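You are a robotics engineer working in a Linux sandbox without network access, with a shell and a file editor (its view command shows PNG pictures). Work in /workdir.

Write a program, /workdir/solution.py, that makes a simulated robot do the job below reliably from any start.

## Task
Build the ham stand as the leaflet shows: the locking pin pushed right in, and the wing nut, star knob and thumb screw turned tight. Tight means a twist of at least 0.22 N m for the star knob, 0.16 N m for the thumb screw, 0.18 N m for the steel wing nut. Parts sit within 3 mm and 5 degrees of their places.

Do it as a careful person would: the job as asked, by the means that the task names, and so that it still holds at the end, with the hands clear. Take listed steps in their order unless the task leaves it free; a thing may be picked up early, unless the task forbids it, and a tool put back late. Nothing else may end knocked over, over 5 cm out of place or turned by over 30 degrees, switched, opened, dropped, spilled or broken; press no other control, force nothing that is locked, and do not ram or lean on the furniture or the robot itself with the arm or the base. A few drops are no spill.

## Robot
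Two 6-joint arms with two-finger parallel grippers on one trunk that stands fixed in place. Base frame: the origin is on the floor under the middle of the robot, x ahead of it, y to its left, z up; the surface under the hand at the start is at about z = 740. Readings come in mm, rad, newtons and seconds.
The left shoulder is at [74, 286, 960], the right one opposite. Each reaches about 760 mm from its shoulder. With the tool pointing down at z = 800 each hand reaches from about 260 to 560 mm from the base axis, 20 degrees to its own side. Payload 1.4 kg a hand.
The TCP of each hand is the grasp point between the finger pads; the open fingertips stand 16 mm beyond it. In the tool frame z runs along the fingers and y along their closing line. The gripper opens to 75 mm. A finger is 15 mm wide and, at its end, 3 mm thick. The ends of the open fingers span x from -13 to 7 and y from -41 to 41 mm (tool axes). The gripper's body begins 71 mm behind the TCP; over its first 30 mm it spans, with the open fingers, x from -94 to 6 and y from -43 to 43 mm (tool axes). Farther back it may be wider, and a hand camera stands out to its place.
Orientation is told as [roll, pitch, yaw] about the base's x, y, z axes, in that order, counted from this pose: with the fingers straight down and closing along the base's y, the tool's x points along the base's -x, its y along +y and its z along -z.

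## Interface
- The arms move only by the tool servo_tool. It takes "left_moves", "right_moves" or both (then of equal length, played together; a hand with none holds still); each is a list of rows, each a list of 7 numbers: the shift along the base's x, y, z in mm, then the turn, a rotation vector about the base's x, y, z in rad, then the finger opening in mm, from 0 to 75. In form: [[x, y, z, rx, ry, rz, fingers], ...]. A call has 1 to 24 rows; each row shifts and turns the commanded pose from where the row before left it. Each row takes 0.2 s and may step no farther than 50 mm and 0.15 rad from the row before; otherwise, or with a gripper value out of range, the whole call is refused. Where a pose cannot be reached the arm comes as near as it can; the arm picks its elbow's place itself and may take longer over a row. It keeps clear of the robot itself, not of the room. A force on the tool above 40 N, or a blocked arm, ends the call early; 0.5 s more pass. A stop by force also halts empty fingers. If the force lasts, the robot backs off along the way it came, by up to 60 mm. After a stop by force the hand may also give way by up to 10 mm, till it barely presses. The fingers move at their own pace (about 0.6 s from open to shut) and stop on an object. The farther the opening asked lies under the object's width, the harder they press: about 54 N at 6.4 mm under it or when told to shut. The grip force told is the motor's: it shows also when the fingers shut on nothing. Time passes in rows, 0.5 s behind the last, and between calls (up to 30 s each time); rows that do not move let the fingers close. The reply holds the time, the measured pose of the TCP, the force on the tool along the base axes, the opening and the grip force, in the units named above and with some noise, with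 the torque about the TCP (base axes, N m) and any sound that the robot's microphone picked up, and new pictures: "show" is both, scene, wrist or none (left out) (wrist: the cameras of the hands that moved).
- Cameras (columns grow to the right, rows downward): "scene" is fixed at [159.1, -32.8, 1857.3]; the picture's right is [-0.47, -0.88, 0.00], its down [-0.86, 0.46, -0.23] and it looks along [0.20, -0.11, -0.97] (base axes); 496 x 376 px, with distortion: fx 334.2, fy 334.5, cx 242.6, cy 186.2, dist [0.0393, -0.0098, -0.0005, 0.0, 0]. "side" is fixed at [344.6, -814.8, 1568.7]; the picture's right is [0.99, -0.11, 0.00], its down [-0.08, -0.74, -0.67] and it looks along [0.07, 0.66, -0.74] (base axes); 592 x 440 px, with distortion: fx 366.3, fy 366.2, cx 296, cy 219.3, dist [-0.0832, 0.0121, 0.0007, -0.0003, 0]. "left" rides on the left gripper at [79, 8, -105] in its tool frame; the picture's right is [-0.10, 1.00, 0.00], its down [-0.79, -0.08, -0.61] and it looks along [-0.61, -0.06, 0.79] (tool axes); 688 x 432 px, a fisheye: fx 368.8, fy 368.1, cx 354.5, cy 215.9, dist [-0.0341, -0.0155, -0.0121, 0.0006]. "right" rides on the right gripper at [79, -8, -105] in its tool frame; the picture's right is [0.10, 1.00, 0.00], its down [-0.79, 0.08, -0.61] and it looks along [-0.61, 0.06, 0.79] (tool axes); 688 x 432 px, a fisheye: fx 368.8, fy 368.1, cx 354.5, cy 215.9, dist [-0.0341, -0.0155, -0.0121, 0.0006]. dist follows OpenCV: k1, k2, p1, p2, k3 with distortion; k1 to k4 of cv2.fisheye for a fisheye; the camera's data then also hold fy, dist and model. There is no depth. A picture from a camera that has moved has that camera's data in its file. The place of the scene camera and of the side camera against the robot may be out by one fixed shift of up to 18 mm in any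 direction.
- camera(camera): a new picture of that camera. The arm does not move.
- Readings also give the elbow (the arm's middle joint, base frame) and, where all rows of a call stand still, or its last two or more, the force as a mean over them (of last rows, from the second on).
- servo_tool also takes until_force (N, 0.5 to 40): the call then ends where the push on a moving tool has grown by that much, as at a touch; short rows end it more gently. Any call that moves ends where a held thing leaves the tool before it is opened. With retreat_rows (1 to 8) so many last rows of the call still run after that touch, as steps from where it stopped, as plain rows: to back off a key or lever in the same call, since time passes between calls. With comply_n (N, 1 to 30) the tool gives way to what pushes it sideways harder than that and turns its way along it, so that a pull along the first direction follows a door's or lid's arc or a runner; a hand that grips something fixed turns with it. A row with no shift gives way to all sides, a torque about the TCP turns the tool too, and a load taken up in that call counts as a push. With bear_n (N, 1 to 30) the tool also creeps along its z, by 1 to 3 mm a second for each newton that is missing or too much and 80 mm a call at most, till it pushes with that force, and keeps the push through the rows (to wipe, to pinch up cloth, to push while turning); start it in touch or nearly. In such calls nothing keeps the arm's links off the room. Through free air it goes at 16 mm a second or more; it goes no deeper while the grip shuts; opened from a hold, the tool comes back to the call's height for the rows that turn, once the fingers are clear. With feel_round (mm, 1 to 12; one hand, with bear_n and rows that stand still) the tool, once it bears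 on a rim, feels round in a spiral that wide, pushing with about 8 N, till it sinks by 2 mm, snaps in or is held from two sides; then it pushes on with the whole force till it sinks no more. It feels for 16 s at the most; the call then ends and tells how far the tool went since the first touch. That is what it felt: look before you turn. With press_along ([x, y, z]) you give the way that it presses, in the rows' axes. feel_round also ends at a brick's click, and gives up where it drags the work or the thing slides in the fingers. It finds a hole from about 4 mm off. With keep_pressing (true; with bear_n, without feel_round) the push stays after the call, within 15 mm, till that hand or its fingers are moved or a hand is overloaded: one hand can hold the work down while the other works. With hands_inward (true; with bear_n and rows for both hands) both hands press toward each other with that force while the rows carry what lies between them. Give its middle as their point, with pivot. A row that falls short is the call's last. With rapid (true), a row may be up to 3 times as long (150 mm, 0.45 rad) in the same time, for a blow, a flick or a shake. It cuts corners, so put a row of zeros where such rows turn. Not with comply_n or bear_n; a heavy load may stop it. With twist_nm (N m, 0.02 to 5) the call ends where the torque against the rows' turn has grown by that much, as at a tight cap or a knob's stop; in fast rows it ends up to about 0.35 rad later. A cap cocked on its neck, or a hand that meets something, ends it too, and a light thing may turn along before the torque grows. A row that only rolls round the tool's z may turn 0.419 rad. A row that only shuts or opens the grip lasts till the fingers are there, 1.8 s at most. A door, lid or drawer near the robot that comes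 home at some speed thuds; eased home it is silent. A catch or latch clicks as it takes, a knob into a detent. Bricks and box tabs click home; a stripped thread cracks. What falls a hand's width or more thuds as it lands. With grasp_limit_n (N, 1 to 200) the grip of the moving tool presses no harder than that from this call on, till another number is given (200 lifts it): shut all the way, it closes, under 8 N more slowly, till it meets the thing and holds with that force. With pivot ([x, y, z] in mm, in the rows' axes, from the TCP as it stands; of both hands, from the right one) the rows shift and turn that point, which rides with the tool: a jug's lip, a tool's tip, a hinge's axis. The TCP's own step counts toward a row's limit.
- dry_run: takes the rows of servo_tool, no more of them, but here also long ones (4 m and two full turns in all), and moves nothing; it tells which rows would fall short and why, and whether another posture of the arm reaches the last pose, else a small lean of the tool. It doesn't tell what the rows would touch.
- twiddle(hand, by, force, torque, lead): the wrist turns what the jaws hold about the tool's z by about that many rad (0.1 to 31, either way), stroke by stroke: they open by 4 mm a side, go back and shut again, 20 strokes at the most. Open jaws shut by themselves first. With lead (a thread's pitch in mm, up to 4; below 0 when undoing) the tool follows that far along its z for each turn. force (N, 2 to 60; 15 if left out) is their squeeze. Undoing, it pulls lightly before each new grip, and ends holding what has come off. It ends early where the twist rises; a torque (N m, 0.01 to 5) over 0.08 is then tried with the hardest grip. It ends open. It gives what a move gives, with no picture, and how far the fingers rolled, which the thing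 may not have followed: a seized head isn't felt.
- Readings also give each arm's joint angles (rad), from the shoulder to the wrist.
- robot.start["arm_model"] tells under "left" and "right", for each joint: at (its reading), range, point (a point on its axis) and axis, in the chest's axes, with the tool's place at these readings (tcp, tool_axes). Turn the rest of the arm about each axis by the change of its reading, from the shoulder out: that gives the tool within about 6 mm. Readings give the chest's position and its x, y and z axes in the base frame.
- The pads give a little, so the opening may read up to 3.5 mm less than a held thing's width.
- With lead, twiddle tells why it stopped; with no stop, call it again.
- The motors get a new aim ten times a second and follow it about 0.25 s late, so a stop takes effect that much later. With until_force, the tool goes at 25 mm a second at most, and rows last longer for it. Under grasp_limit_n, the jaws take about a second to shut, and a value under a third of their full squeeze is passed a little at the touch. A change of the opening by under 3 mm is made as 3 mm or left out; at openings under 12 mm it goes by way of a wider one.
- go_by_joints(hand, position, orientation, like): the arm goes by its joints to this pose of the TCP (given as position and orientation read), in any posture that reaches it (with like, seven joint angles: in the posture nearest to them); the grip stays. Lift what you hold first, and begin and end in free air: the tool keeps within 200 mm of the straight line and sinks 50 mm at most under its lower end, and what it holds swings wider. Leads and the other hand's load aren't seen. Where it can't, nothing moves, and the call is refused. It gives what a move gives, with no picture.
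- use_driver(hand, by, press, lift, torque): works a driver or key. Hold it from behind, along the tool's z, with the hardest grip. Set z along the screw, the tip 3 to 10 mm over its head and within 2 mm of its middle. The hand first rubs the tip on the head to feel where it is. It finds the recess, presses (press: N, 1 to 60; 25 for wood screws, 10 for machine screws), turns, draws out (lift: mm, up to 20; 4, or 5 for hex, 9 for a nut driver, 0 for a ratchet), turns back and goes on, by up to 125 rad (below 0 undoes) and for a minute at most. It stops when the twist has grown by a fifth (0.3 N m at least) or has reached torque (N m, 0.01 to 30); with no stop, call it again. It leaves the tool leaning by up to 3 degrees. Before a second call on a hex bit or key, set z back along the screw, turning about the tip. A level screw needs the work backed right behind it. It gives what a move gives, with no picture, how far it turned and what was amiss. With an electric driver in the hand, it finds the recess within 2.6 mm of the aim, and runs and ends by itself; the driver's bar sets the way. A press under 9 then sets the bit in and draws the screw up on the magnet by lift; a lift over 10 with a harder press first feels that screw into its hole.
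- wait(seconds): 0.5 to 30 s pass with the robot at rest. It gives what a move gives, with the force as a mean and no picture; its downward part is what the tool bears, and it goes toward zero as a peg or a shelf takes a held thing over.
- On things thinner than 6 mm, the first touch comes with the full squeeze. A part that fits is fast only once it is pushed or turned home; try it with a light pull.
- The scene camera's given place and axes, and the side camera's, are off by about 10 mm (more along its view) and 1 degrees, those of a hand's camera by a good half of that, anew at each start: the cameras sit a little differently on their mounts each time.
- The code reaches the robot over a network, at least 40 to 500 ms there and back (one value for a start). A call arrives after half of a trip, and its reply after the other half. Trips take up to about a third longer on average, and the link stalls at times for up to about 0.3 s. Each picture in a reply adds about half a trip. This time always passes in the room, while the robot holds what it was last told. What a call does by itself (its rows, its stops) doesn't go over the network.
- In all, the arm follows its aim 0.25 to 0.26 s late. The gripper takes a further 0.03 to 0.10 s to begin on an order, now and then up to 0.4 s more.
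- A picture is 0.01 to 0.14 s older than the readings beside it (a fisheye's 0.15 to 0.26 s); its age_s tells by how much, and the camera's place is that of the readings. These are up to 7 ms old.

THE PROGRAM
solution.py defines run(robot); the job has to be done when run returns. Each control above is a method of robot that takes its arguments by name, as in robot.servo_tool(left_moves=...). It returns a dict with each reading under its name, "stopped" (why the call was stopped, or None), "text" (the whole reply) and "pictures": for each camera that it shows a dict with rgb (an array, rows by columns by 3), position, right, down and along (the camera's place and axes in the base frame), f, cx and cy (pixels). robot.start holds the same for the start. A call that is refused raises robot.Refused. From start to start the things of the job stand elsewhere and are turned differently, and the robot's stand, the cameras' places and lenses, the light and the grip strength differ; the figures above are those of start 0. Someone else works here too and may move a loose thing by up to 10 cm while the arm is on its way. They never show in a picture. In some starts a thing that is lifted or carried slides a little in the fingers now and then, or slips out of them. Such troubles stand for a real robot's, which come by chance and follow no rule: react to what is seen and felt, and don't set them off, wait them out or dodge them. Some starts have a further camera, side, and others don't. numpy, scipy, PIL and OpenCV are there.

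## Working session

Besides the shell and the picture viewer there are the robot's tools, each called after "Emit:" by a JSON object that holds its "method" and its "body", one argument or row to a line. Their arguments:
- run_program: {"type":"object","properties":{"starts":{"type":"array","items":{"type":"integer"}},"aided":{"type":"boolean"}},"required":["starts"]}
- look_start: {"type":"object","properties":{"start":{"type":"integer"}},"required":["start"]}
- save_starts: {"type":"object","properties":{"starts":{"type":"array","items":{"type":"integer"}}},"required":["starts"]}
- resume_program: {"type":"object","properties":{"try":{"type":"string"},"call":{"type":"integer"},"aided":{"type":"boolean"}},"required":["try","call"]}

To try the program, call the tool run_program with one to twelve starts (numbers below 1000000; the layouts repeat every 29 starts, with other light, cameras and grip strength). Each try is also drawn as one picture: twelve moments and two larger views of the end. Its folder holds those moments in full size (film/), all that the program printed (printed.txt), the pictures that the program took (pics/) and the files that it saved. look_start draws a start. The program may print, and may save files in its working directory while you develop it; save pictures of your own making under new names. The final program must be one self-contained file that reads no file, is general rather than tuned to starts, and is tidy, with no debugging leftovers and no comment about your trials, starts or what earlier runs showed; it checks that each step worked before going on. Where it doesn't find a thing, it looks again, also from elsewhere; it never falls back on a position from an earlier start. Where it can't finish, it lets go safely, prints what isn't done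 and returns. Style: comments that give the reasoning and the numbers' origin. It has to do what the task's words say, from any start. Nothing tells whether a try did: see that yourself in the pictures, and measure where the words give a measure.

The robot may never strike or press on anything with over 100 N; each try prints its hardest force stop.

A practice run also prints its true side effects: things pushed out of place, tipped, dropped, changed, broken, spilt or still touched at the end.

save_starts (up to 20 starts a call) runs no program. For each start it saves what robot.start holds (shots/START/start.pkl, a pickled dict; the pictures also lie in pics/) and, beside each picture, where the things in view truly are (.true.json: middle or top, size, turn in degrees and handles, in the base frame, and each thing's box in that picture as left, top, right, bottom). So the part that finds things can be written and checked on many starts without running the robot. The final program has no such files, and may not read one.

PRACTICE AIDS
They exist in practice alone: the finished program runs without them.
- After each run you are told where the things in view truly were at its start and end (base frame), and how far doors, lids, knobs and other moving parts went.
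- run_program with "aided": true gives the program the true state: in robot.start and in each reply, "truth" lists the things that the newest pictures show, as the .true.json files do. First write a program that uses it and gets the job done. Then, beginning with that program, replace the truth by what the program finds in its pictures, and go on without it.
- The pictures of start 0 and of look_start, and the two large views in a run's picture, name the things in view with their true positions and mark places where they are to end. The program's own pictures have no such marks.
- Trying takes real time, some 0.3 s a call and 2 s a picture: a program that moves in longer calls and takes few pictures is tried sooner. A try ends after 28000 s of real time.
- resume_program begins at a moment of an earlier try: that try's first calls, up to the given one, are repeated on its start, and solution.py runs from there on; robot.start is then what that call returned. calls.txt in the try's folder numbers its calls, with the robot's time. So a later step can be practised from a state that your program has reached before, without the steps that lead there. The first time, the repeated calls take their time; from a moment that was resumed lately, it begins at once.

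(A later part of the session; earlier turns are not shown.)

```bash
cd /workdir && wc -l src/*.py && cat src/a_geometry.py src/b_parts.py
```

```text
   262 src/a_geometry.py
   223 src/b_parts.py
   156 src/c_vision.py
   122 src/d_belief.py
   380 src/e_arm.py
   247 src/f_bench.py
   447 src/g_search.py
   183 src/h_plans.py
   117 src/i_hands.py
   343 src/j_fitting.py
   112 src/k_threads.py
    94 src/l_job.py
  2686 total
import contextlib
import functools
import itertools

import cv2
import numpy as np
from numpy.lib.stride_tricks import sliding_window_view
from scipy.linalg import block_diag
from scipy.ndimage import maximum_filter
from scipy.spatial import ConvexHull
from scipy.spatial.distance import cdist
from scipy.spatial.transform import Rotation


class Trouble(Exception):
    """A step did not work."""


# ------------------------------------------------------------------ geometry
# Lengths are in mm, angles in rad. A pose is a 4 x 4 matrix; a twist is a
# shift followed by a rotation vector.

DEG = np.pi / 180
X, Y, Z = np.eye(3)


def rot(vector):
    """Rotation matrix of a rotation vector."""
    return cv2.Rodrigues(np.asarray(vector, float))[0]


def rotvec(matrix):
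    return Rotation.from_matrix(matrix[:3, :3]).as_rotvec()


def pose(place=(0, 0, 0), turn=None):
    out = np.eye(4)
    out[:3, 3] = place
    if turn is not None:
        out[:3, :3] = turn if np.ndim(turn) == 2 else rot(turn)
    return out


def yawed(angle, place=(0, 0, 0)):
    return pose(place, angle * Z)


def inv(a):
    return np.linalg.inv(a)


def apply(a, points):
    """Moves points by a pose, or by each of a stack of poses."""
    shift = a[..., :3, 3] if a.ndim == 2 else a[..., None, :3, 3]
    return np.asarray(points, float) @ np.swapaxes(a[..., :3, :3], -1, -2) + shift


def from_twist(twist):
    return pose(twist[:3], twist[3:])


def to_twist(a):
    return np.r_[a[:3, 3], rotvec(a)]


def adjoint(a):
    """Carries a small twist from the frame a into the frame that a is given in."""
    out = np.kron(np.eye(2), a[:3, :3])
    out[:3, 3:] = np.cross(a[:3, 3], a[:3, :3].T).T
    return out


def shifted(a, shift):
    """The pose moved along the base's axes."""
    return pose(shift) @ a


def turned(a, point, vector):
    """The pose turned about a point, both given in the base frame."""
    return pose(point, vector) @ pose(-np.asarray(point, float)) @ a


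def between(a, b, share):
    """Straight line for the place, even turn for the axes."""
    turn = rot(share * rotvec(b[:3, :3] @ a[:3, :3].T))
    return pose(a[:3, 3] + share * (b[:3, 3] - a[:3, 3]), turn @ a[:3, :3])


def apart(a, b):
    """Distance and angle between two poses."""
    return norm(a[:3, 3] - b[:3, 3]), norm(rotvec(a[:3, :3].T @ b[:3, :3]))


def norm(vector):
    return float(np.linalg.norm(vector))


def unit(vector):
    return vector / (np.linalg.norm(vector, axis=-1, keepdims=True) + 1e-12)


def wrap(angle, period=2 * np.pi):
    return (angle + period / 2) % period - period / 2


def heading(vector):
    return float(np.arctan2(vector[1], vector[0]))


class Solid:
    """A convex body, the hull of some points, less convex holes.

    A smooth one shows only its silhouette.
    """

    def __init__(self, points, holes=(), smooth=False):
        self.points, self.holes, self.smooth = np.asarray(points, float), holes, smooth
        hull = ConvexHull(self.points)
        first = np.unique(hull.equations.round(4) + 0.0, axis=0, return_index=True)[1]
        self.planes = hull.equations[first]
        self.edges = []
        for i, (corners, neighbours) in enumerate(zip(hull.simplices, hull.neighbors)):
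            for k, j in enumerate(neighbours):
                n1, n2 = hull.equations[i, :3], hull.equations[j, :3]
                if i < j and n1 @ n2 < 0.9999:
                    self.edges.append((*np.delete(corners, k), n1, n2))

    def span(self, eye, rays, grow):
        """Where the rays eye + t * ray enter and leave the hull."""
        height = self.planes[:, :3] @ eye + self.planes[:, 3] - grow
        rate = rays @ self.planes[:, :3].T + 1e-12
        t = -height / rate
        return (np.where(rate < 0, t, 0).max(axis=1).clip(0),
                np.where(rate > 0, t, 1).min(axis=1).clip(max=1))

    def hides(self, eye, rays, grow):
        enter, leave = self.span(eye, rays, grow)
        hit = enter < leave
        for hole in self.holes:
            index = np.flatnonzero(hit)
            a, b = hole.span(eye, rays[index], 0.1)
            hit[index[(a <= enter[index]) & (b >= leave[index])]] = False
        return hit

    def distance(self, points):
        """A lower bound of the distance to the hull; negative inside."""
        return (points @ self.planes[:, :3].T + self.planes[:, 3]).max(axis=-1)

    def gap(self, points):
        """The same, but a point in a hole is outside."""
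        return np.max([self.distance(points)] + [-hole.distance(points) for hole in self.holes], axis=0)


class Model:
    """Solids in one frame, with points spread along their edges."""

    def __init__(self, solids, step=2.0):
        self.solids = solids
        rows = []
        for solid in solids:
            for body in (solid, *solid.holes):
                for i, j, n1, n2 in body.edges:
                    a, b = body.points[i], body.points[j]
                    crease = n1 @ n2 < np.cos(35 * DEG) and not solid.smooth
                    if crease or body is solid:
                        count = max(1, round(norm(b - a) / step))
                        for share in (np.arange(count) + 0.5) / count:
                            rows.append([*(a + share * (b - a)), *unit(b - a), *n1, *n2,
                                         crease, body is not solid, norm(b - a) / count])
        rows = np.array(rows).reshape(-1, 15)
        self.points, self.tangents, self.n1, self.n2 = np.split(rows[:, :12], 4, axis=1)
        self.crease, self.of_hole, self.length = rows[:, 12] > 0, rows[:, 13] > 0, rows[:, 14]
        # Where two solids meet flush, one face of the edge is buried and no edge shows.
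        def buried(direction):
            return self.distance(self.points + 0.2 * direction) < 0
        across = unit(self.n1 - self.n2)
        self.seam = (buried(across) | buried(-across)) & ~buried(self.n1 + self.n2) & ~self.of_hole
        corners = np.vstack([solid.points for solid in solids])
        self.corners = corners[ConvexHull(corners).vertices]
        self.middle = (corners.min(axis=0) + corners.max(axis=0)) / 2
        self.radius = np.linalg.norm(corners - self.middle, axis=1).max()

    def hides(self, eye, points, grow=-0.15):
        hidden = np.zeros(len(points), bool)
        rays = points - eye
        # Only rays that pass through the bounding sphere can be blocked.
        t = (rays @ (self.middle - eye) / (rays ** 2).sum(axis=1)).clip(0, 1)
        near = np.linalg.norm(eye + t[:, None] * rays - self.middle, axis=1) < self.radius + 3
        for solid in self.solids:
            index = np.flatnonzero(near & ~hidden)
            if len(index):
                hidden[index] = solid.hides(eye, rays[index], grow)
        return hidden

    def outline(self, eye):
        """Indices of the edge points that show as an edge from the eye."""
        sight = eye - self.points
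        front1, front2 = (self.n1 * sight).sum(axis=1) > 0, (self.n2 * sight).sum(axis=1) > 0
        index = np.flatnonzero((self.of_hole | (front1 != front2) | (self.crease & front1)) & ~self.seam)
        return index[~self.hides(eye, self.points[index])]

    def distance(self, points):
        return np.min([solid.distance(points) for solid in self.solids], axis=0)

    def gap(self, points):
        return np.min([solid.gap(points) for solid in self.solids], axis=0)


class Group:
    """Models that move as one, each given with its pose."""

    def __init__(self, parts):
        self.parts = parts
        self.points = np.vstack([apply(where, model.points) for model, where in parts])
        self.tangents = np.vstack([model.tangents @ where[:3, :3].T for model, where in parts])
        self.length = np.concatenate([model.length for model, _ in parts])

    def outline(self, eye):
        shown, first = [], 0
        for model, where in self.parts:
            index = first + model.outline(apply(inv(where), eye))
            for other, back in ((other, inv(there)) for other, there in self.parts if other is not model):
                index = index[~other.hides(apply(back, eye), apply(back, self.points[index]), -0.3)]
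            shown.append(index)
            first += len(model.points)
        return np.concatenate(shown)


def box(x, y, z):
    return np.array(list(itertools.product(x, y, z)), float)


def rounded(corners, radius):
    """Points of a box, given by its corners, with rounded edges."""
    ways = unit(box((0, 1), (0, 1), (0, 1))[1:])
    return np.vstack([corner + np.sign(corner - corners.mean(axis=0)) * radius * (ways - 1) for corner in corners])


def both(half):
    return -half, half


def lathe(profile, centre=(0, 0), sides=24):
    """Points of a round body along z, from (radius, z) pairs."""
    angles = np.arange(sides) * 2 * np.pi / sides
    return np.array([[centre[0] + r * np.cos(a), centre[1] + r * np.sin(a), z]
                     for r, z in profile for a in angles])


def along_x(points):
    """Lays a body that was built along z along x."""
    return points[:, [2, 0, 1]]


def along_y(points):
    """Lays a body that was built along z along y."""
    return points[:, [0, 2, 1]]


def plate(outline, y):
    """A flat piece from its (x, z) outline and its span in y."""
    return np.array([[x, side, z] for x, z in outline for side in y], float)


# ------------------------------------------------------------------ the parts
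# All sizes were measured on close pictures of the parts, to about 0.3 mm.

TABLE = 740.0
HALF_TURN = yawed(np.pi)
UPRIGHT = np.eye(4)


def on_table(model, where):
    return shifted(where, Z * (TABLE - apply(where, model.corners)[:, 2].min()))


class Kind:
    """What is known of a part before it is seen.

    rests: the ways it can lie on the table, the last shaky of them too shaky to put it down so;
    perches: the ways it stands in the holder.
    same: turns that leave it as it is; alike: turns that change it little.
    pinches: (middle, closing line, width) of the places to take it by.
    weight: in N, from its volume; the arms' sag under it agrees.
    """

    def __init__(self, name, colour, solids, step, rests=(UPRIGHT,), shaky=0, perches=(),
                 same=(), alike=(), pinches=(), weight=0.0):
        self.name, self.colour, self.model, self.weight = name, colour, Model(solids, step), weight
        self.same, self.alike, self.pinches = [np.eye(4), *same], [np.eye(4), *alike], pinches
        self.rests = [on_table(self.model, rest) for rest in rests]
        self.stands = [rest @ turn for rest in self.rests[:len(rests) - shaky] for turn in self.same
                       if abs(apply(rest @ turn, self.model.corners)[:, 2].min() - TABLE) < 0.1]
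        self.perches = [pose(Z * (TABLE + height)) for height in perches]
        cells = np.unique((self.model.points / 5).round(), axis=0, return_index=True)[1]
        self.skin, self.small = self.model.points[cells], bool(self.model.radius < 60)
        # Points all over its surface, a fifteenth of its radius apart.
        step = self.model.radius / 15
        grid = self.model.middle + step * box(*[range(-15, 16)] * 3)
        self.cloud = grid[abs(self.model.gap(grid) + 0.25 * step) < 0.6 * step]


def lying(axis, degrees=90):
    return pose(turn=axis * degrees * DEG)


def mirrored(outline):
    return [(-x, z) for x, z in outline]


def bore(radius, z, centre=(0, 0)):
    return lathe([(radius, z[0]), (radius, z[1])], centre, 16)


def make_board():
    """Origin on the table under its middle, x toward the socket."""
    tray = Solid(box((-25, 95.3), both(46.1), (23.8, 24)))  # only its rim shows
    cross = [Solid(along_y(bore(4.6, (15.3 * side, 34.8 * side), (150, 44.5)))) for side in (-1, 1)]
    mortise = Solid(box((134.7, 165.3), both(15.3), (24, 64)))
    return Kind("board", "wood", [
        Solid(box(both(200), both(80), (6, 24)), [tray]),
        Solid(box((115.2, 184.8), both(34.8), (24, 64)), [mortise, *cross]),
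        Solid(lathe([(4, 24), (4, 32), (3, 33)], (-150, 0), 16)),
        Solid(lathe([(3.2, 24), (3.2, 40.5), (1.7, 42)], (-68, 0), 16)),
    ], 3.0, rests=[], perches=[0], alike=[HALF_TURN])


def make_rest():
    """Origin under the peg hole, x along the tail."""
    solids = [Solid(box((-30, 100), both(20), (0, 3)), [Solid(bore(4.1, (0, 3))), Solid(bore(3.2, (0, 3), (82, 0)))])]
    wing = np.array([(-30, 20, 15), (22.2, 20, 15), (-22, 58.2, 48.2), (14, 58.2, 48.2)])
    for side in (-1, 1):
        solids.append(Solid(box((-30, 51.5), (17 * side, 20 * side), (3, 15.8))))
        solids.append(Solid(np.vstack([wing, wing + (0, -2.1, 2.1)]) * (1, side, 1)))
        solids.append(Solid(lathe([(2.3, 3), (2.3, 17), (0.3, 23)], (18 * side, 0), 10), smooth=True))
    pinches = [((x, 0, 9), Y, 40) for x in (34, 44)]
    pinches += [((-2, 44 * side, 37.3), unit(np.array([0, -33.2 * side, 38.2])), 3) for side in (-1, 1)]
    return Kind("spiked rest", "steel", solids, 2.0, pinches=pinches, weight=2.3)


def make_nut():
    """Origin under the hub, wings along x."""
    wing = [(5, 1.3), (11.3, 4), (18, 12.3), (17.2, 18.8), (13.7, 21), (10.3, 20.3), (5, 9.7)]
    return Kind("wing nut", "steel", [
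        Solid(lathe([(6.8, 0), (6.6, 10)], sides=20), [Solid(bore(3, (0, 10)))]),
        Solid(plate(wing, both(1.7))), Solid(plate(mirrored(wing), both(1.7))),
    ], 1.0, rests=[lying(X), UPRIGHT], same=[HALF_TURN],
        pinches=[((0, 0, 15), X, 36), ((-13, 0, 15), Y, 3.4), ((13, 0, 15), Y, 3.4)], weight=0.2)


def make_upright():
    """Origin under its foot, the cross hole along y."""
    return Kind("upright", "wood", [
        Solid(np.vstack([box(both(13), both(13), (0,)), box(both(15), both(15), (4, 150))]),
              [Solid(along_y(bore(4.5, both(15), (0, 20.3))))]),
        Solid(np.vstack([box(both(9), both(9), (150, 165.5)), box(both(7), both(7), (169,))])),
        Solid(lathe([(3.5, 169), (3.5, 184), (2.5, 185)], sides=16)),
    ], 2.0, rests=[UPRIGHT, lying(X), lying(Y)], same=[HALF_TURN], alike=[yawed(90 * DEG)],
        pinches=[((0, 0, z), axis, 30) for z in (135, 100, 65) for axis in (X, Y)], weight=1.1)


def make_pin():
    """Origin where the shaft leaves the head, the shaft along y."""
    return Kind("locking pin", "wood", [
        Solid(rounded(box(both(10.6), (-25.7, 0), both(10.6)), 2.5), smooth=True),
        Solid(along_y(lathe([(3.7, 0), (3.7, 58.8), (2.2, 60.3)], sides=16)), smooth=True),
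    ], 1.5, same=[lying(Y, angle) for angle in (90, 180, 270)],
        pinches=[((0, y, 0), axis, 21.6) for axis in (X, Z) for y in (-13, -19)]
        + [((0, y, 0), rot(roll * DEG * Y) @ X, 7.6) for y in (10, 20) for roll in (-36, -24, 0, 24, 36)], weight=0.1)


def make_arm():
    """Origin under the big hole, the small one toward -x."""
    holes = [Solid(box(both(9.1), both(9.1), (0, 20))), Solid(box((-86.1, -73.9), both(6.1), (0, 20)))]
    return Kind("wooden arm", "wood", [Solid(box((-105, 25), both(20), (0, 20)), holes)], 2.0,
                same=[pose((0, 0, 20), np.pi * X)], alike=[yawed(np.pi, (-80, 0, 0))],
                pinches=[((x, 0, 10), Y, 40) for x in (-20, -45, -90)] + [((x, 0, 10), Z, 20) for x in (-40, -95)],
                weight=0.75)


def make_knob():
    """Origin under the hub. Its lobes are rounded, so only their silhouette counts; the pads hold it best by two lobes' tips."""
    lobe = np.array([[r * np.cos(a * DEG), side * r * np.sin(a * DEG), 0]
                     for r, a in ((20.3, 4), (19.3, 12), (16.7, 32)) for side in (-1, 1)] + [[-3, 0, 0]])
    lobe = np.vstack([lobe + 9.5 * Z, lobe + 19.8 * Z, 0.75 * lobe + 23 * Z])
    turns = [yawed(angle * DEG) for angle in range(0, 360, 60)]
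    solids = [Solid(lathe([(14.3, 0), (14.3, 9.5)]), smooth=True)]
    solids += [Solid(apply(turn, lobe), smooth=True) for turn in turns]
    return Kind("star knob", "dark", solids, 1.5, same=turns[1:], alike=[yawed(30 * DEG)],
                pinches=[((0, 0, 14), turn[:3, 0], 37.6) for turn in turns[:3]], weight=0.3)


def make_ring():
    """Origin on top of the square peg, the ring's axis along x."""
    def hoop(radius):
        return along_x(lathe([(radius, -11), (radius, 11)], (0, 42), 48))
    band = [((0, 33.7 * np.sin(a), 42 + 33.7 * np.cos(a)), X, 22) for a in np.array([0, 50, -50, 90, -90]) * DEG]
    return Kind("hoof ring", "steel", [
        Solid(hoop(35.5), [Solid(hoop(32))]),
        Solid(box(both(11), both(9.4), (74, 86)), [Solid(bore(3.8, (76, 86)))]),
        Solid(box(both(11), both(11), (0, 8.3))),
        Solid(np.vstack([box(both(6), both(6), (-14.5, 0)), box(both(4), both(4), (-18,))])),
    ], 2.0, rests=[lying(Y)], perches=[45], same=[HALF_TURN], pinches=[*band, ((0, 0, 81), Y, 18.8)], weight=2.2)


def make_screw():
    """Origin at the tip, the paddle along x."""
    paddle = [(8.4, 44), (17, 52), (17, 60.7), (15.5, 63.3), (12, 65)]
    return Kind("thumb screw", "steel", [
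        Solid(lathe([(2.9, 0), (3.65, 1), (3.65, 38)], sides=16)),
        Solid(lathe([(8.1, 38), (8.1, 44)], sides=20)),
        Solid(plate(paddle + mirrored(paddle), both(2.2))),
    ], 1.2, rests=[lying(X), UPRIGHT], shaky=1, perches=[7], same=[HALF_TURN],
        pinches=[((0, 0, 56), X, 34), ((0, 0, 56), Y, 4.4), ((0, 0, 29), X, 7.3), ((0, 0, 18), X, 7.3)], weight=0.45)


def make_holder():
    holes = [Solid(box((-81, -49), both(16), (5, 45))), Solid(bore(4.4, (7, 45), (70, 0)))]
    return Kind("holder", "wood", [Solid(box(both(95), both(40), (0, 45)), holes)], 3.0, alike=[HALF_TURN])


def make_leaflet():
    """Origin under the middle of its lower edge; it leans back along y. Made 12 mm too big, as it is only kept clear of."""
    foot, top = box(both(222), (-12, 205), (0, 8)), box(both(222), (180, 205), (275,))
    return Kind("leaflet", "steel", [Solid(np.vstack([foot, top]))], 8.0)


BOARD, REST, NUT, POST, PIN = make_board(), make_rest(), make_nut(), make_upright(), make_pin()
ARM, KNOB, RING, SCREW = make_arm(), make_knob(), make_ring(), make_screw()
HOLDER, LEAFLET = make_holder(), make_leaflet()

# ------------------------------------------------------------------ the hand
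# A finger, measured on its silhouette: at each z of the tool its back edge
# and its thickness. Its front edge is straight, at x = 7, and its inner face
# draws back by 3 mm from tip to root.

FINGER_Z = np.array([16, 4.4, -10.2, -52.2])
FINGER_BACK = np.array([-3.4, -16.7, -29, -63.6])
FINGER_THICK = np.array([2.5, 4.4, 6.4, 21.5])


def finger_faces(z):
    """y of the inner and the outer face of a shut finger."""
    inner = 3.07 * (16 - z) / 70 - 0.15
    return inner, inner + np.interp(-z, -FINGER_Z, FINGER_THICK)


@functools.lru_cache(maxsize=None)
def fingers(opening):
    solids = []
    for side in (-1, 1):
        levels = [box((back, 6.9), side * (opening / 2 + np.array(finger_faces(z))), (z,))
                  for z, back in zip(FINGER_Z, FINGER_BACK)]
        solids += [Solid(np.vstack(levels[:3]), smooth=True), Solid(np.vstack(levels[2:]), smooth=True)]
    return Model(solids)


PALM = Model([Solid(box((-94, 9), both(66), (-100, -50)))], 50)


@functools.lru_cache(maxsize=None)
def hand_body(opening):
    """The hand as an obstacle to the other one: fingers, their roots, palm and motors, camera."""
    return Model([*fingers(opening).solids, Solid(box((-97, 9), both(max(opening / 2 + 26, 46)), (-100, -48))),
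                  Solid(lathe([(34, -100), (34, -200)], (-44, 0), 8)), Solid(box((-15, 103), both(25), (-130, -96)))], 50)


@functools.lru_cache(maxsize=None)
def hand_balls(opening):
    """Balls (x, y, z, radius) that cover the hand, finest at the fingertips."""
    balls = []
    for z in (16, 12, 8, 3, -3, -10, -20, -30, -41):
        back = np.interp(-z, -FINGER_Z, FINGER_BACK)
        for x in np.linspace(back, 7, int((7 - back) / (5 if z > -12 else 12)) + 2):
            balls += [(x, side * (opening / 2 + y), z, 0) for y in finger_faces(z) for side in (-1, 1)]
    balls += [(x, side * (opening / 2 + y), -57, 8)                    # the fingers' roots
              for x in np.linspace(-87, 0, 7) for y in (10, 17) for side in (-1, 1)]
    balls += [(x, y, -80, 17) for x in (-78, -55, -33, -10) for y in (-28, 0, 28)]
    balls += [(-44, 0, z, 32) for z in (-115, -145)]                   # the motors
    balls += [(x, 0, -121, 7) for x in (0, 20, 40, 60)]                # the camera's rod
    balls += [(86, y, -113, 17) for y in (-8, 8)]                      # the camera
    balls = np.array(balls)
    # The hand's turn is less sure than its place, so the balls grow toward the wrist.
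    balls[:, 3] += 0.03 * (16 - balls[:, 2])
    return balls
```

```bash
cd /workdir && cat src/c_vision.py src/d_belief.py
```

```text
# ------------------------------------------------------------------ pictures

class View:
    """A hand camera's picture with its fisheye lens. The camera's frame is right, down, along."""

    def __init__(self, picture):
        self.rgb = np.asarray(picture["rgb"])
        self.size = np.array(self.rgb.shape[1::-1])
        self.focal = np.array([picture["f"], picture["fy"]])
        self.centre = np.array([picture["cx"], picture["cy"]])
        self.dist = np.asarray(picture["dist"], float)
        axes = np.column_stack([picture[name] for name in ("right", "down", "along")])
        self.told = pose(picture["position"], Rotation.from_matrix(axes).as_matrix())
        # In logarithms a shadow shifts the first channel only, and a colour
        # cast adds a constant; the 12 keeps the grain of dark parts small.
        r, g, b = np.moveaxis(np.log(self.rgb.astype(np.float32) + 12), 2, 0)
        self.channels = cv2.GaussianBlur(np.dstack([(r + g + b) / 3, r - g, g - b]), (0, 0), 0.6)

    def project(self, points):
        x, y, z = np.moveaxis(points, -1, 0)
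        k, radius = self.dist, np.hypot(x, y) + 1e-9
        angle = np.arctan2(radius, z)
        a2 = np.minimum(angle, 1.15) ** 2
        scale = angle * (1 + a2 * (k[0] + a2 * (k[1] + a2 * (k[2] + a2 * k[3])))) / radius
        return np.stack([x * scale, y * scale], axis=-1) * self.focal + self.centre

    def inside(self, pixels, margin=4):
        # The lens's circle ends about 355 px from the middle.
        return (((pixels > margin) & (pixels < self.size - 1 - margin)).all(axis=-1)
                & (np.linalg.norm(pixels - self.centre, axis=-1) < 345))


def sample(image, pixels):
    pixels = pixels.astype(np.float32)
    return cv2.remap(image, pixels[..., 0], pixels[..., 1], cv2.INTER_LINEAR,
                     borderMode=cv2.BORDER_REPLICATE)


class Edges:
    """A model's visible edges in one view, and the picture's contrast across them."""

    STEP = 0.5  # px between samples across an edge

    def __init__(self, view, model, seen, others, reach):
        eye = inv(seen)[:3, 3]
        index = model.outline(eye)
        points = apply(seen, model.points[index])
        keep = view.inside(view.project(points))
        for other, other_seen, grow in others:
            back = inv(other_seen)
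            keep[keep] = ~other.hides(back[:3, 3], apply(back, points[keep]), grow)
        self.index, points = index[keep], points[keep]
        self.view, self.points = view, model.points[self.index]
        self.pixels = view.project(points)
        along = view.project(points + 0.1 * model.tangents[self.index] @ seen[:3, :3].T) - self.pixels
        # A point stands for as many pixels of edge as it covers, up to the
        # 5 px over which its contrast is averaged.
        self.weight = np.minimum(10 * np.linalg.norm(along, axis=1) * model.length[self.index], 5) / 5
        along = unit(along)
        self.normals = along @ [[0, 1], [-1, 0]]
        self.offsets = np.arange(-reach - 2, reach + 2.1, self.STEP)
        self.contrast = np.zeros((len(points), len(self.offsets)), np.float32)
        if len(points):
            line = self.pixels[:, None] + self.offsets[:, None] * self.normals[:, None]
            colour = sum(sample(view.channels, line + s * along[:, None]) for s in (-2, -1, 0, 1, 2)) / 5
            step = (colour[:, 4:] - colour[:, :-4]) * np.float32([1, 2.5, 1.5])
            self.contrast[:, 2:-2] = np.linalg.norm(step, axis=2)

    def shift(self, seen):
        """How far each point moves across its edge when the model is seen at this pose."""
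        return ((self.view.project(apply(seen, self.points)) - self.pixels) * self.normals).sum(axis=1)


def peaks(contrast, offsets):
    """Offsets and strengths (0 to 1) of the contrast's maxima along each line."""
    a, b, c = contrast[:, :-2], contrast[:, 1:-1], contrast[:, 2:]
    top = (b > a) & (b >= c)
    place = offsets[1:-1] + Edges.STEP * 0.5 * (a - c) / np.minimum(a - 2 * b + c, -1e-6) * top
    # Grain and wood figure give steps of about 0.05; true edges mostly over 0.15.
    return place, np.where(top, b ** 2 / (b ** 2 + 0.12 ** 2), 0)


def search(slopes, place, strength, weight, mean, reach, rng):
    """The state, in units of its prior, that lays the most points on edges."""
    grid = np.arange(-reach, reach + 0.1, 0.5)
    hits = np.zeros((len(place), len(grid)), np.float32)
    rows, columns = np.nonzero(strength)
    cells = np.round((place[rows, columns] + reach) * 2).astype(int).clip(0, len(grid) - 1)
    hits[rows, cells] = strength[rows, columns]
    hits[:, [0, -1]] = 0
    some = rng.permutation(len(place))[:250]
    hits, slopes, weight = hits[some], slopes[some], weight[some] * len(place) / len(some)
    states, spread = mean[None], 1.0
    for width in np.geomspace(max(reach / 8, 1), 0.8, 5):
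        field = hits
        for k in range(1, int(4 * width) + 1):
            near = cv2.dilate(hits, np.ones((1, 2 * k + 1), np.uint8))
            field = np.maximum(field, near * np.float32(np.exp(-0.5 * (k / 2 / width) ** 2)))
        steps = rng.standard_normal((800, len(mean))) * spread
        if len(states) > 1:
            # Stay within a few widths in the picture, but roam where the picture says little.
            values, axes = np.linalg.eigh(slopes.T @ slopes / len(slopes))
            steps = steps * np.minimum(1, 1.2 * width / spread / np.sqrt(values.clip(1e-9))) @ axes.T
        states = np.vstack([states, states[rng.integers(len(states), size=len(steps))] + steps])
        cells = (np.float32(2 * states) @ np.float32(slopes.T) + (2 * reach + 0.5)).clip(0, len(grid) - 1).astype(np.int32)
        score = field.ravel()[cells + np.arange(len(slopes), dtype=np.int32) * len(grid)] @ weight - 1.0 * ((states - mean) ** 2).sum(axis=1)
        states, spread = states[np.argsort(-score)[:25]], spread * 0.7
    return states[0]


class Fit:
    """Fits a model's pose in one view to the edges, starting from a guess.

    prior is the covariance of the guess, as a twist in the model's frame;
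    others lists what may hide the model, as (model, pose in the camera, margin).
    """

    def __init__(self, view, model, guess, prior, others):
        root = np.linalg.cholesky(prior)
        state, rng = np.zeros(6), np.random.default_rng(0)
        self.twist, self.covariance, self.seen = np.zeros(6), prior, guess
        self.count = self.score = self.support = self.evidence = self.surprise = 0.0
        # The search reaches three times as far as the guess is unsure.
        edges = Edges(view, model, guess, others, 0)
        if edges.weight.sum() < 3:
            return
        spread = 10 * np.percentile(np.linalg.norm([edges.shift(guess @ from_twist(0.1 * axis)) for axis in root.T], axis=0), 75)
        reaches = [reach for reach in (min(round(3 * spread), 45), 10) if 6 < reach <= 3 * spread + 1]
        for stage, reach in enumerate(reaches + [5, 4]):
            edges = Edges(view, model, guess @ from_twist(root @ state), others, reach)
            if edges.weight.sum() < 3:
                return
            slopes = np.column_stack([100 * edges.shift(guess @ from_twist(root @ (state + 0.01 * axis)))
                                      for axis in np.eye(6)])
            place, strength = peaks(edges.contrast, edges.offsets)
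            step = np.zeros(6)
            if stage < max(len(reaches), 1) and spread > 1:
                step = search(slopes, place, strength, edges.weight, -state, reach, rng)
            for width in (1.5, 1.2, 1.0, 0.8, 0.7, 0.6, 0.6, 0.6):
                miss = place - (slopes @ step)[:, None]
                chance = strength * np.exp(-0.5 * (miss / width) ** 2)
                total = chance.sum(axis=1)
                miss = (chance * miss).sum(axis=1) / (total + 1e-9)
                # Neighbouring points share their errors, so each counts as 1 px of noise.
                trust = edges.weight * total ** 2 / (total + 0.1) / np.maximum(total, 0.5)
                information = slopes.T @ (slopes * trust[:, None]) + np.eye(6)
                step = step + np.linalg.solve(information, slopes.T @ (trust * miss) - state - step)
            state = state + step
        self.twist, self.covariance = root @ state, root @ np.linalg.inv(information) @ root.T
        self.seen, self.surprise = guess @ from_twist(self.twist), float(state @ state)
        self.count, self.score = float(edges.weight.sum()), float(edges.weight @ chance.max(axis=1))
        self.support = self.score / self.count
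        # A wrong pose still finds edges under about a third of its points.
        self.evidence = self.score - 0.35 * self.count - 0.5 * self.surprise


# ------------------------------------------------------------------ what is believed
# The arms' errors, the cameras' mounts and the poses of all things share one
# Kalman filter, so that a picture of one thing also corrects the rest.

class Belief:
    def __init__(self):
        self.covariance, self.members = np.zeros((0, 0)), []

    def join(self, member, sigma):
        start = len(self.covariance)
        self.covariance = block_diag(self.covariance, np.diag(np.square(sigma)))
        self.members.append(member)
        return slice(start, len(self.covariance))

    def predict(self, slopes):
        return slopes @ self.covariance @ slopes.T

    def learn(self, slopes, prior, mean, covariance):
        """A quantity that depends on the state went from (0, prior) to (mean, covariance)."""
        gain = np.linalg.solve(prior, slopes @ self.covariance).T
        self.covariance -= gain @ (prior - covariance) @ gain.T
        self.covariance = (self.covariance + self.covariance.T) / 2
        for member in self.members:
            member.correct((gain @ mean)[member.slot])

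    def fade(self, slot, keep, noise):
        """Scales some errors by keep and adds noise (a covariance) to them."""
        self.covariance[slot] *= np.reshape(keep, (-1, 1))
        self.covariance[:, slot] *= keep
        self.covariance[slot, slot] += noise


class Frame:
    """An uncertain pose, given in its parent's frame (None: the base frame)."""

    def __init__(self, belief, parent, local, sigma):
        self.belief, self.parent, self.local = belief, parent, local
        self.slot = belief.join(self, sigma)

    @property
    def pose(self):
        return self.parent.pose @ self.local if self.parent else self.local

    def slopes(self):
        """How the state's errors move this frame, as a twist in its own axes."""
        out = np.zeros((6, len(self.belief.covariance)))
        out[:, self.slot] = np.eye(6)
        return out + adjoint(inv(self.local)) @ self.parent.slopes() if self.parent else out

    def slopes_in(self, other):
        return self.slopes() - adjoint(inv(self.pose) @ other.pose) @ other.slopes()

    def correct(self, step):
        self.local = self.local @ from_twist(step)

    def blur(self, sigma, about=None, keep=1.0):
        """Makes the pose less sure, by a spread that is given in the frame about."""
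        root = np.diag(sigma) if about is None else adjoint(inv(self.pose) @ about) * sigma
        self.belief.fade(self.slot, keep, root @ root.T)

    @contextlib.contextmanager
    def suppose(self, parent, local):
        """Thinks of it for a while as being somewhere else."""
        was, (self.parent, self.local) = (self.parent, self.local), (parent, local)
        try:
            yield
        finally:
            self.parent, self.local = was

    def put(self, parent, where, sigma, about=None):
        """Forgets the old pose; where is given in the base frame."""
        self.parent, self.local = parent, inv(parent.pose) @ where if parent else where
        self.blur(sigma, about, keep=0.0)


class Thing(Frame):
    def __init__(self, table, kind):
        super().__init__(table.belief, table, np.eye(4), np.ones(6))
        self.table, self.kind, self.model = table, kind, kind.model
        self.lost, self.unseen = True, 0

    @property
    def middle(self):
        return apply(self.pose, self.model.middle)

    @property
    def doubt(self):
        """By how many mm it may be off on its parent."""
        lever = np.diag([1, 1, 1] + [self.model.radius] * 3) @ adjoint(pose(-self.model.middle))
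        return np.sqrt(np.trace(lever @ self.belief.covariance[self.slot, self.slot] @ lever.T))

    def nudge(self, scale=1.0):
        """Allows for what may befall it: to slide and swing between the pads, to slide on the table, to rock on its host."""
        size, middle = self.model.radius, pose(self.middle)
        if self.parent is self.table:
            shift = 3 + size / 50
            self.blur(scale * np.array([shift, shift, 0.5, 0.5 / size, 0.5 / size, shift / size]), middle)
        elif isinstance(self.parent, Thing):
            self.blur(scale * np.array([1, 1, 1, 0.03, 0.03, max(0.03, 2 / size)]))
        else:
            self.blur(scale * np.array([4, 0.15, 4, 0.02, 0.2, 0.02]), self.parent.pose @ pose(8 * Z))

    def jolt(self):
        """It was pushed at: it may have rocked in its play, and so may all that it stands on."""
        if isinstance(self.parent, Thing):
            self.blur([0.05, 0.05, 0.05, 0.005, 0.005, 0.004])
            self.parent.jolt()
        else:
            self.nudge(0.08)

    def lose(self):
        """It has fallen; till it is found it is taken to lie under where it was."""
        rest = (self.kind.rests + self.kind.perches)[0]
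        self.lay(shifted(rest, (self.middle - apply(rest, self.model.middle)) * (1, 1, 0)), 30, 0.5)
        self.lost = True

    def lay(self, where, shift, turn):
        """It lies on the table, so its height is known; a small thing may lie askew, a big one can't."""
        tilt, self.lost = min(40 / self.model.radius ** 2, 0.06), False
        self.put(self.table, where, [shift, shift, 0.5, tilt, tilt, turn], pose(apply(where, self.model.middle)))
```

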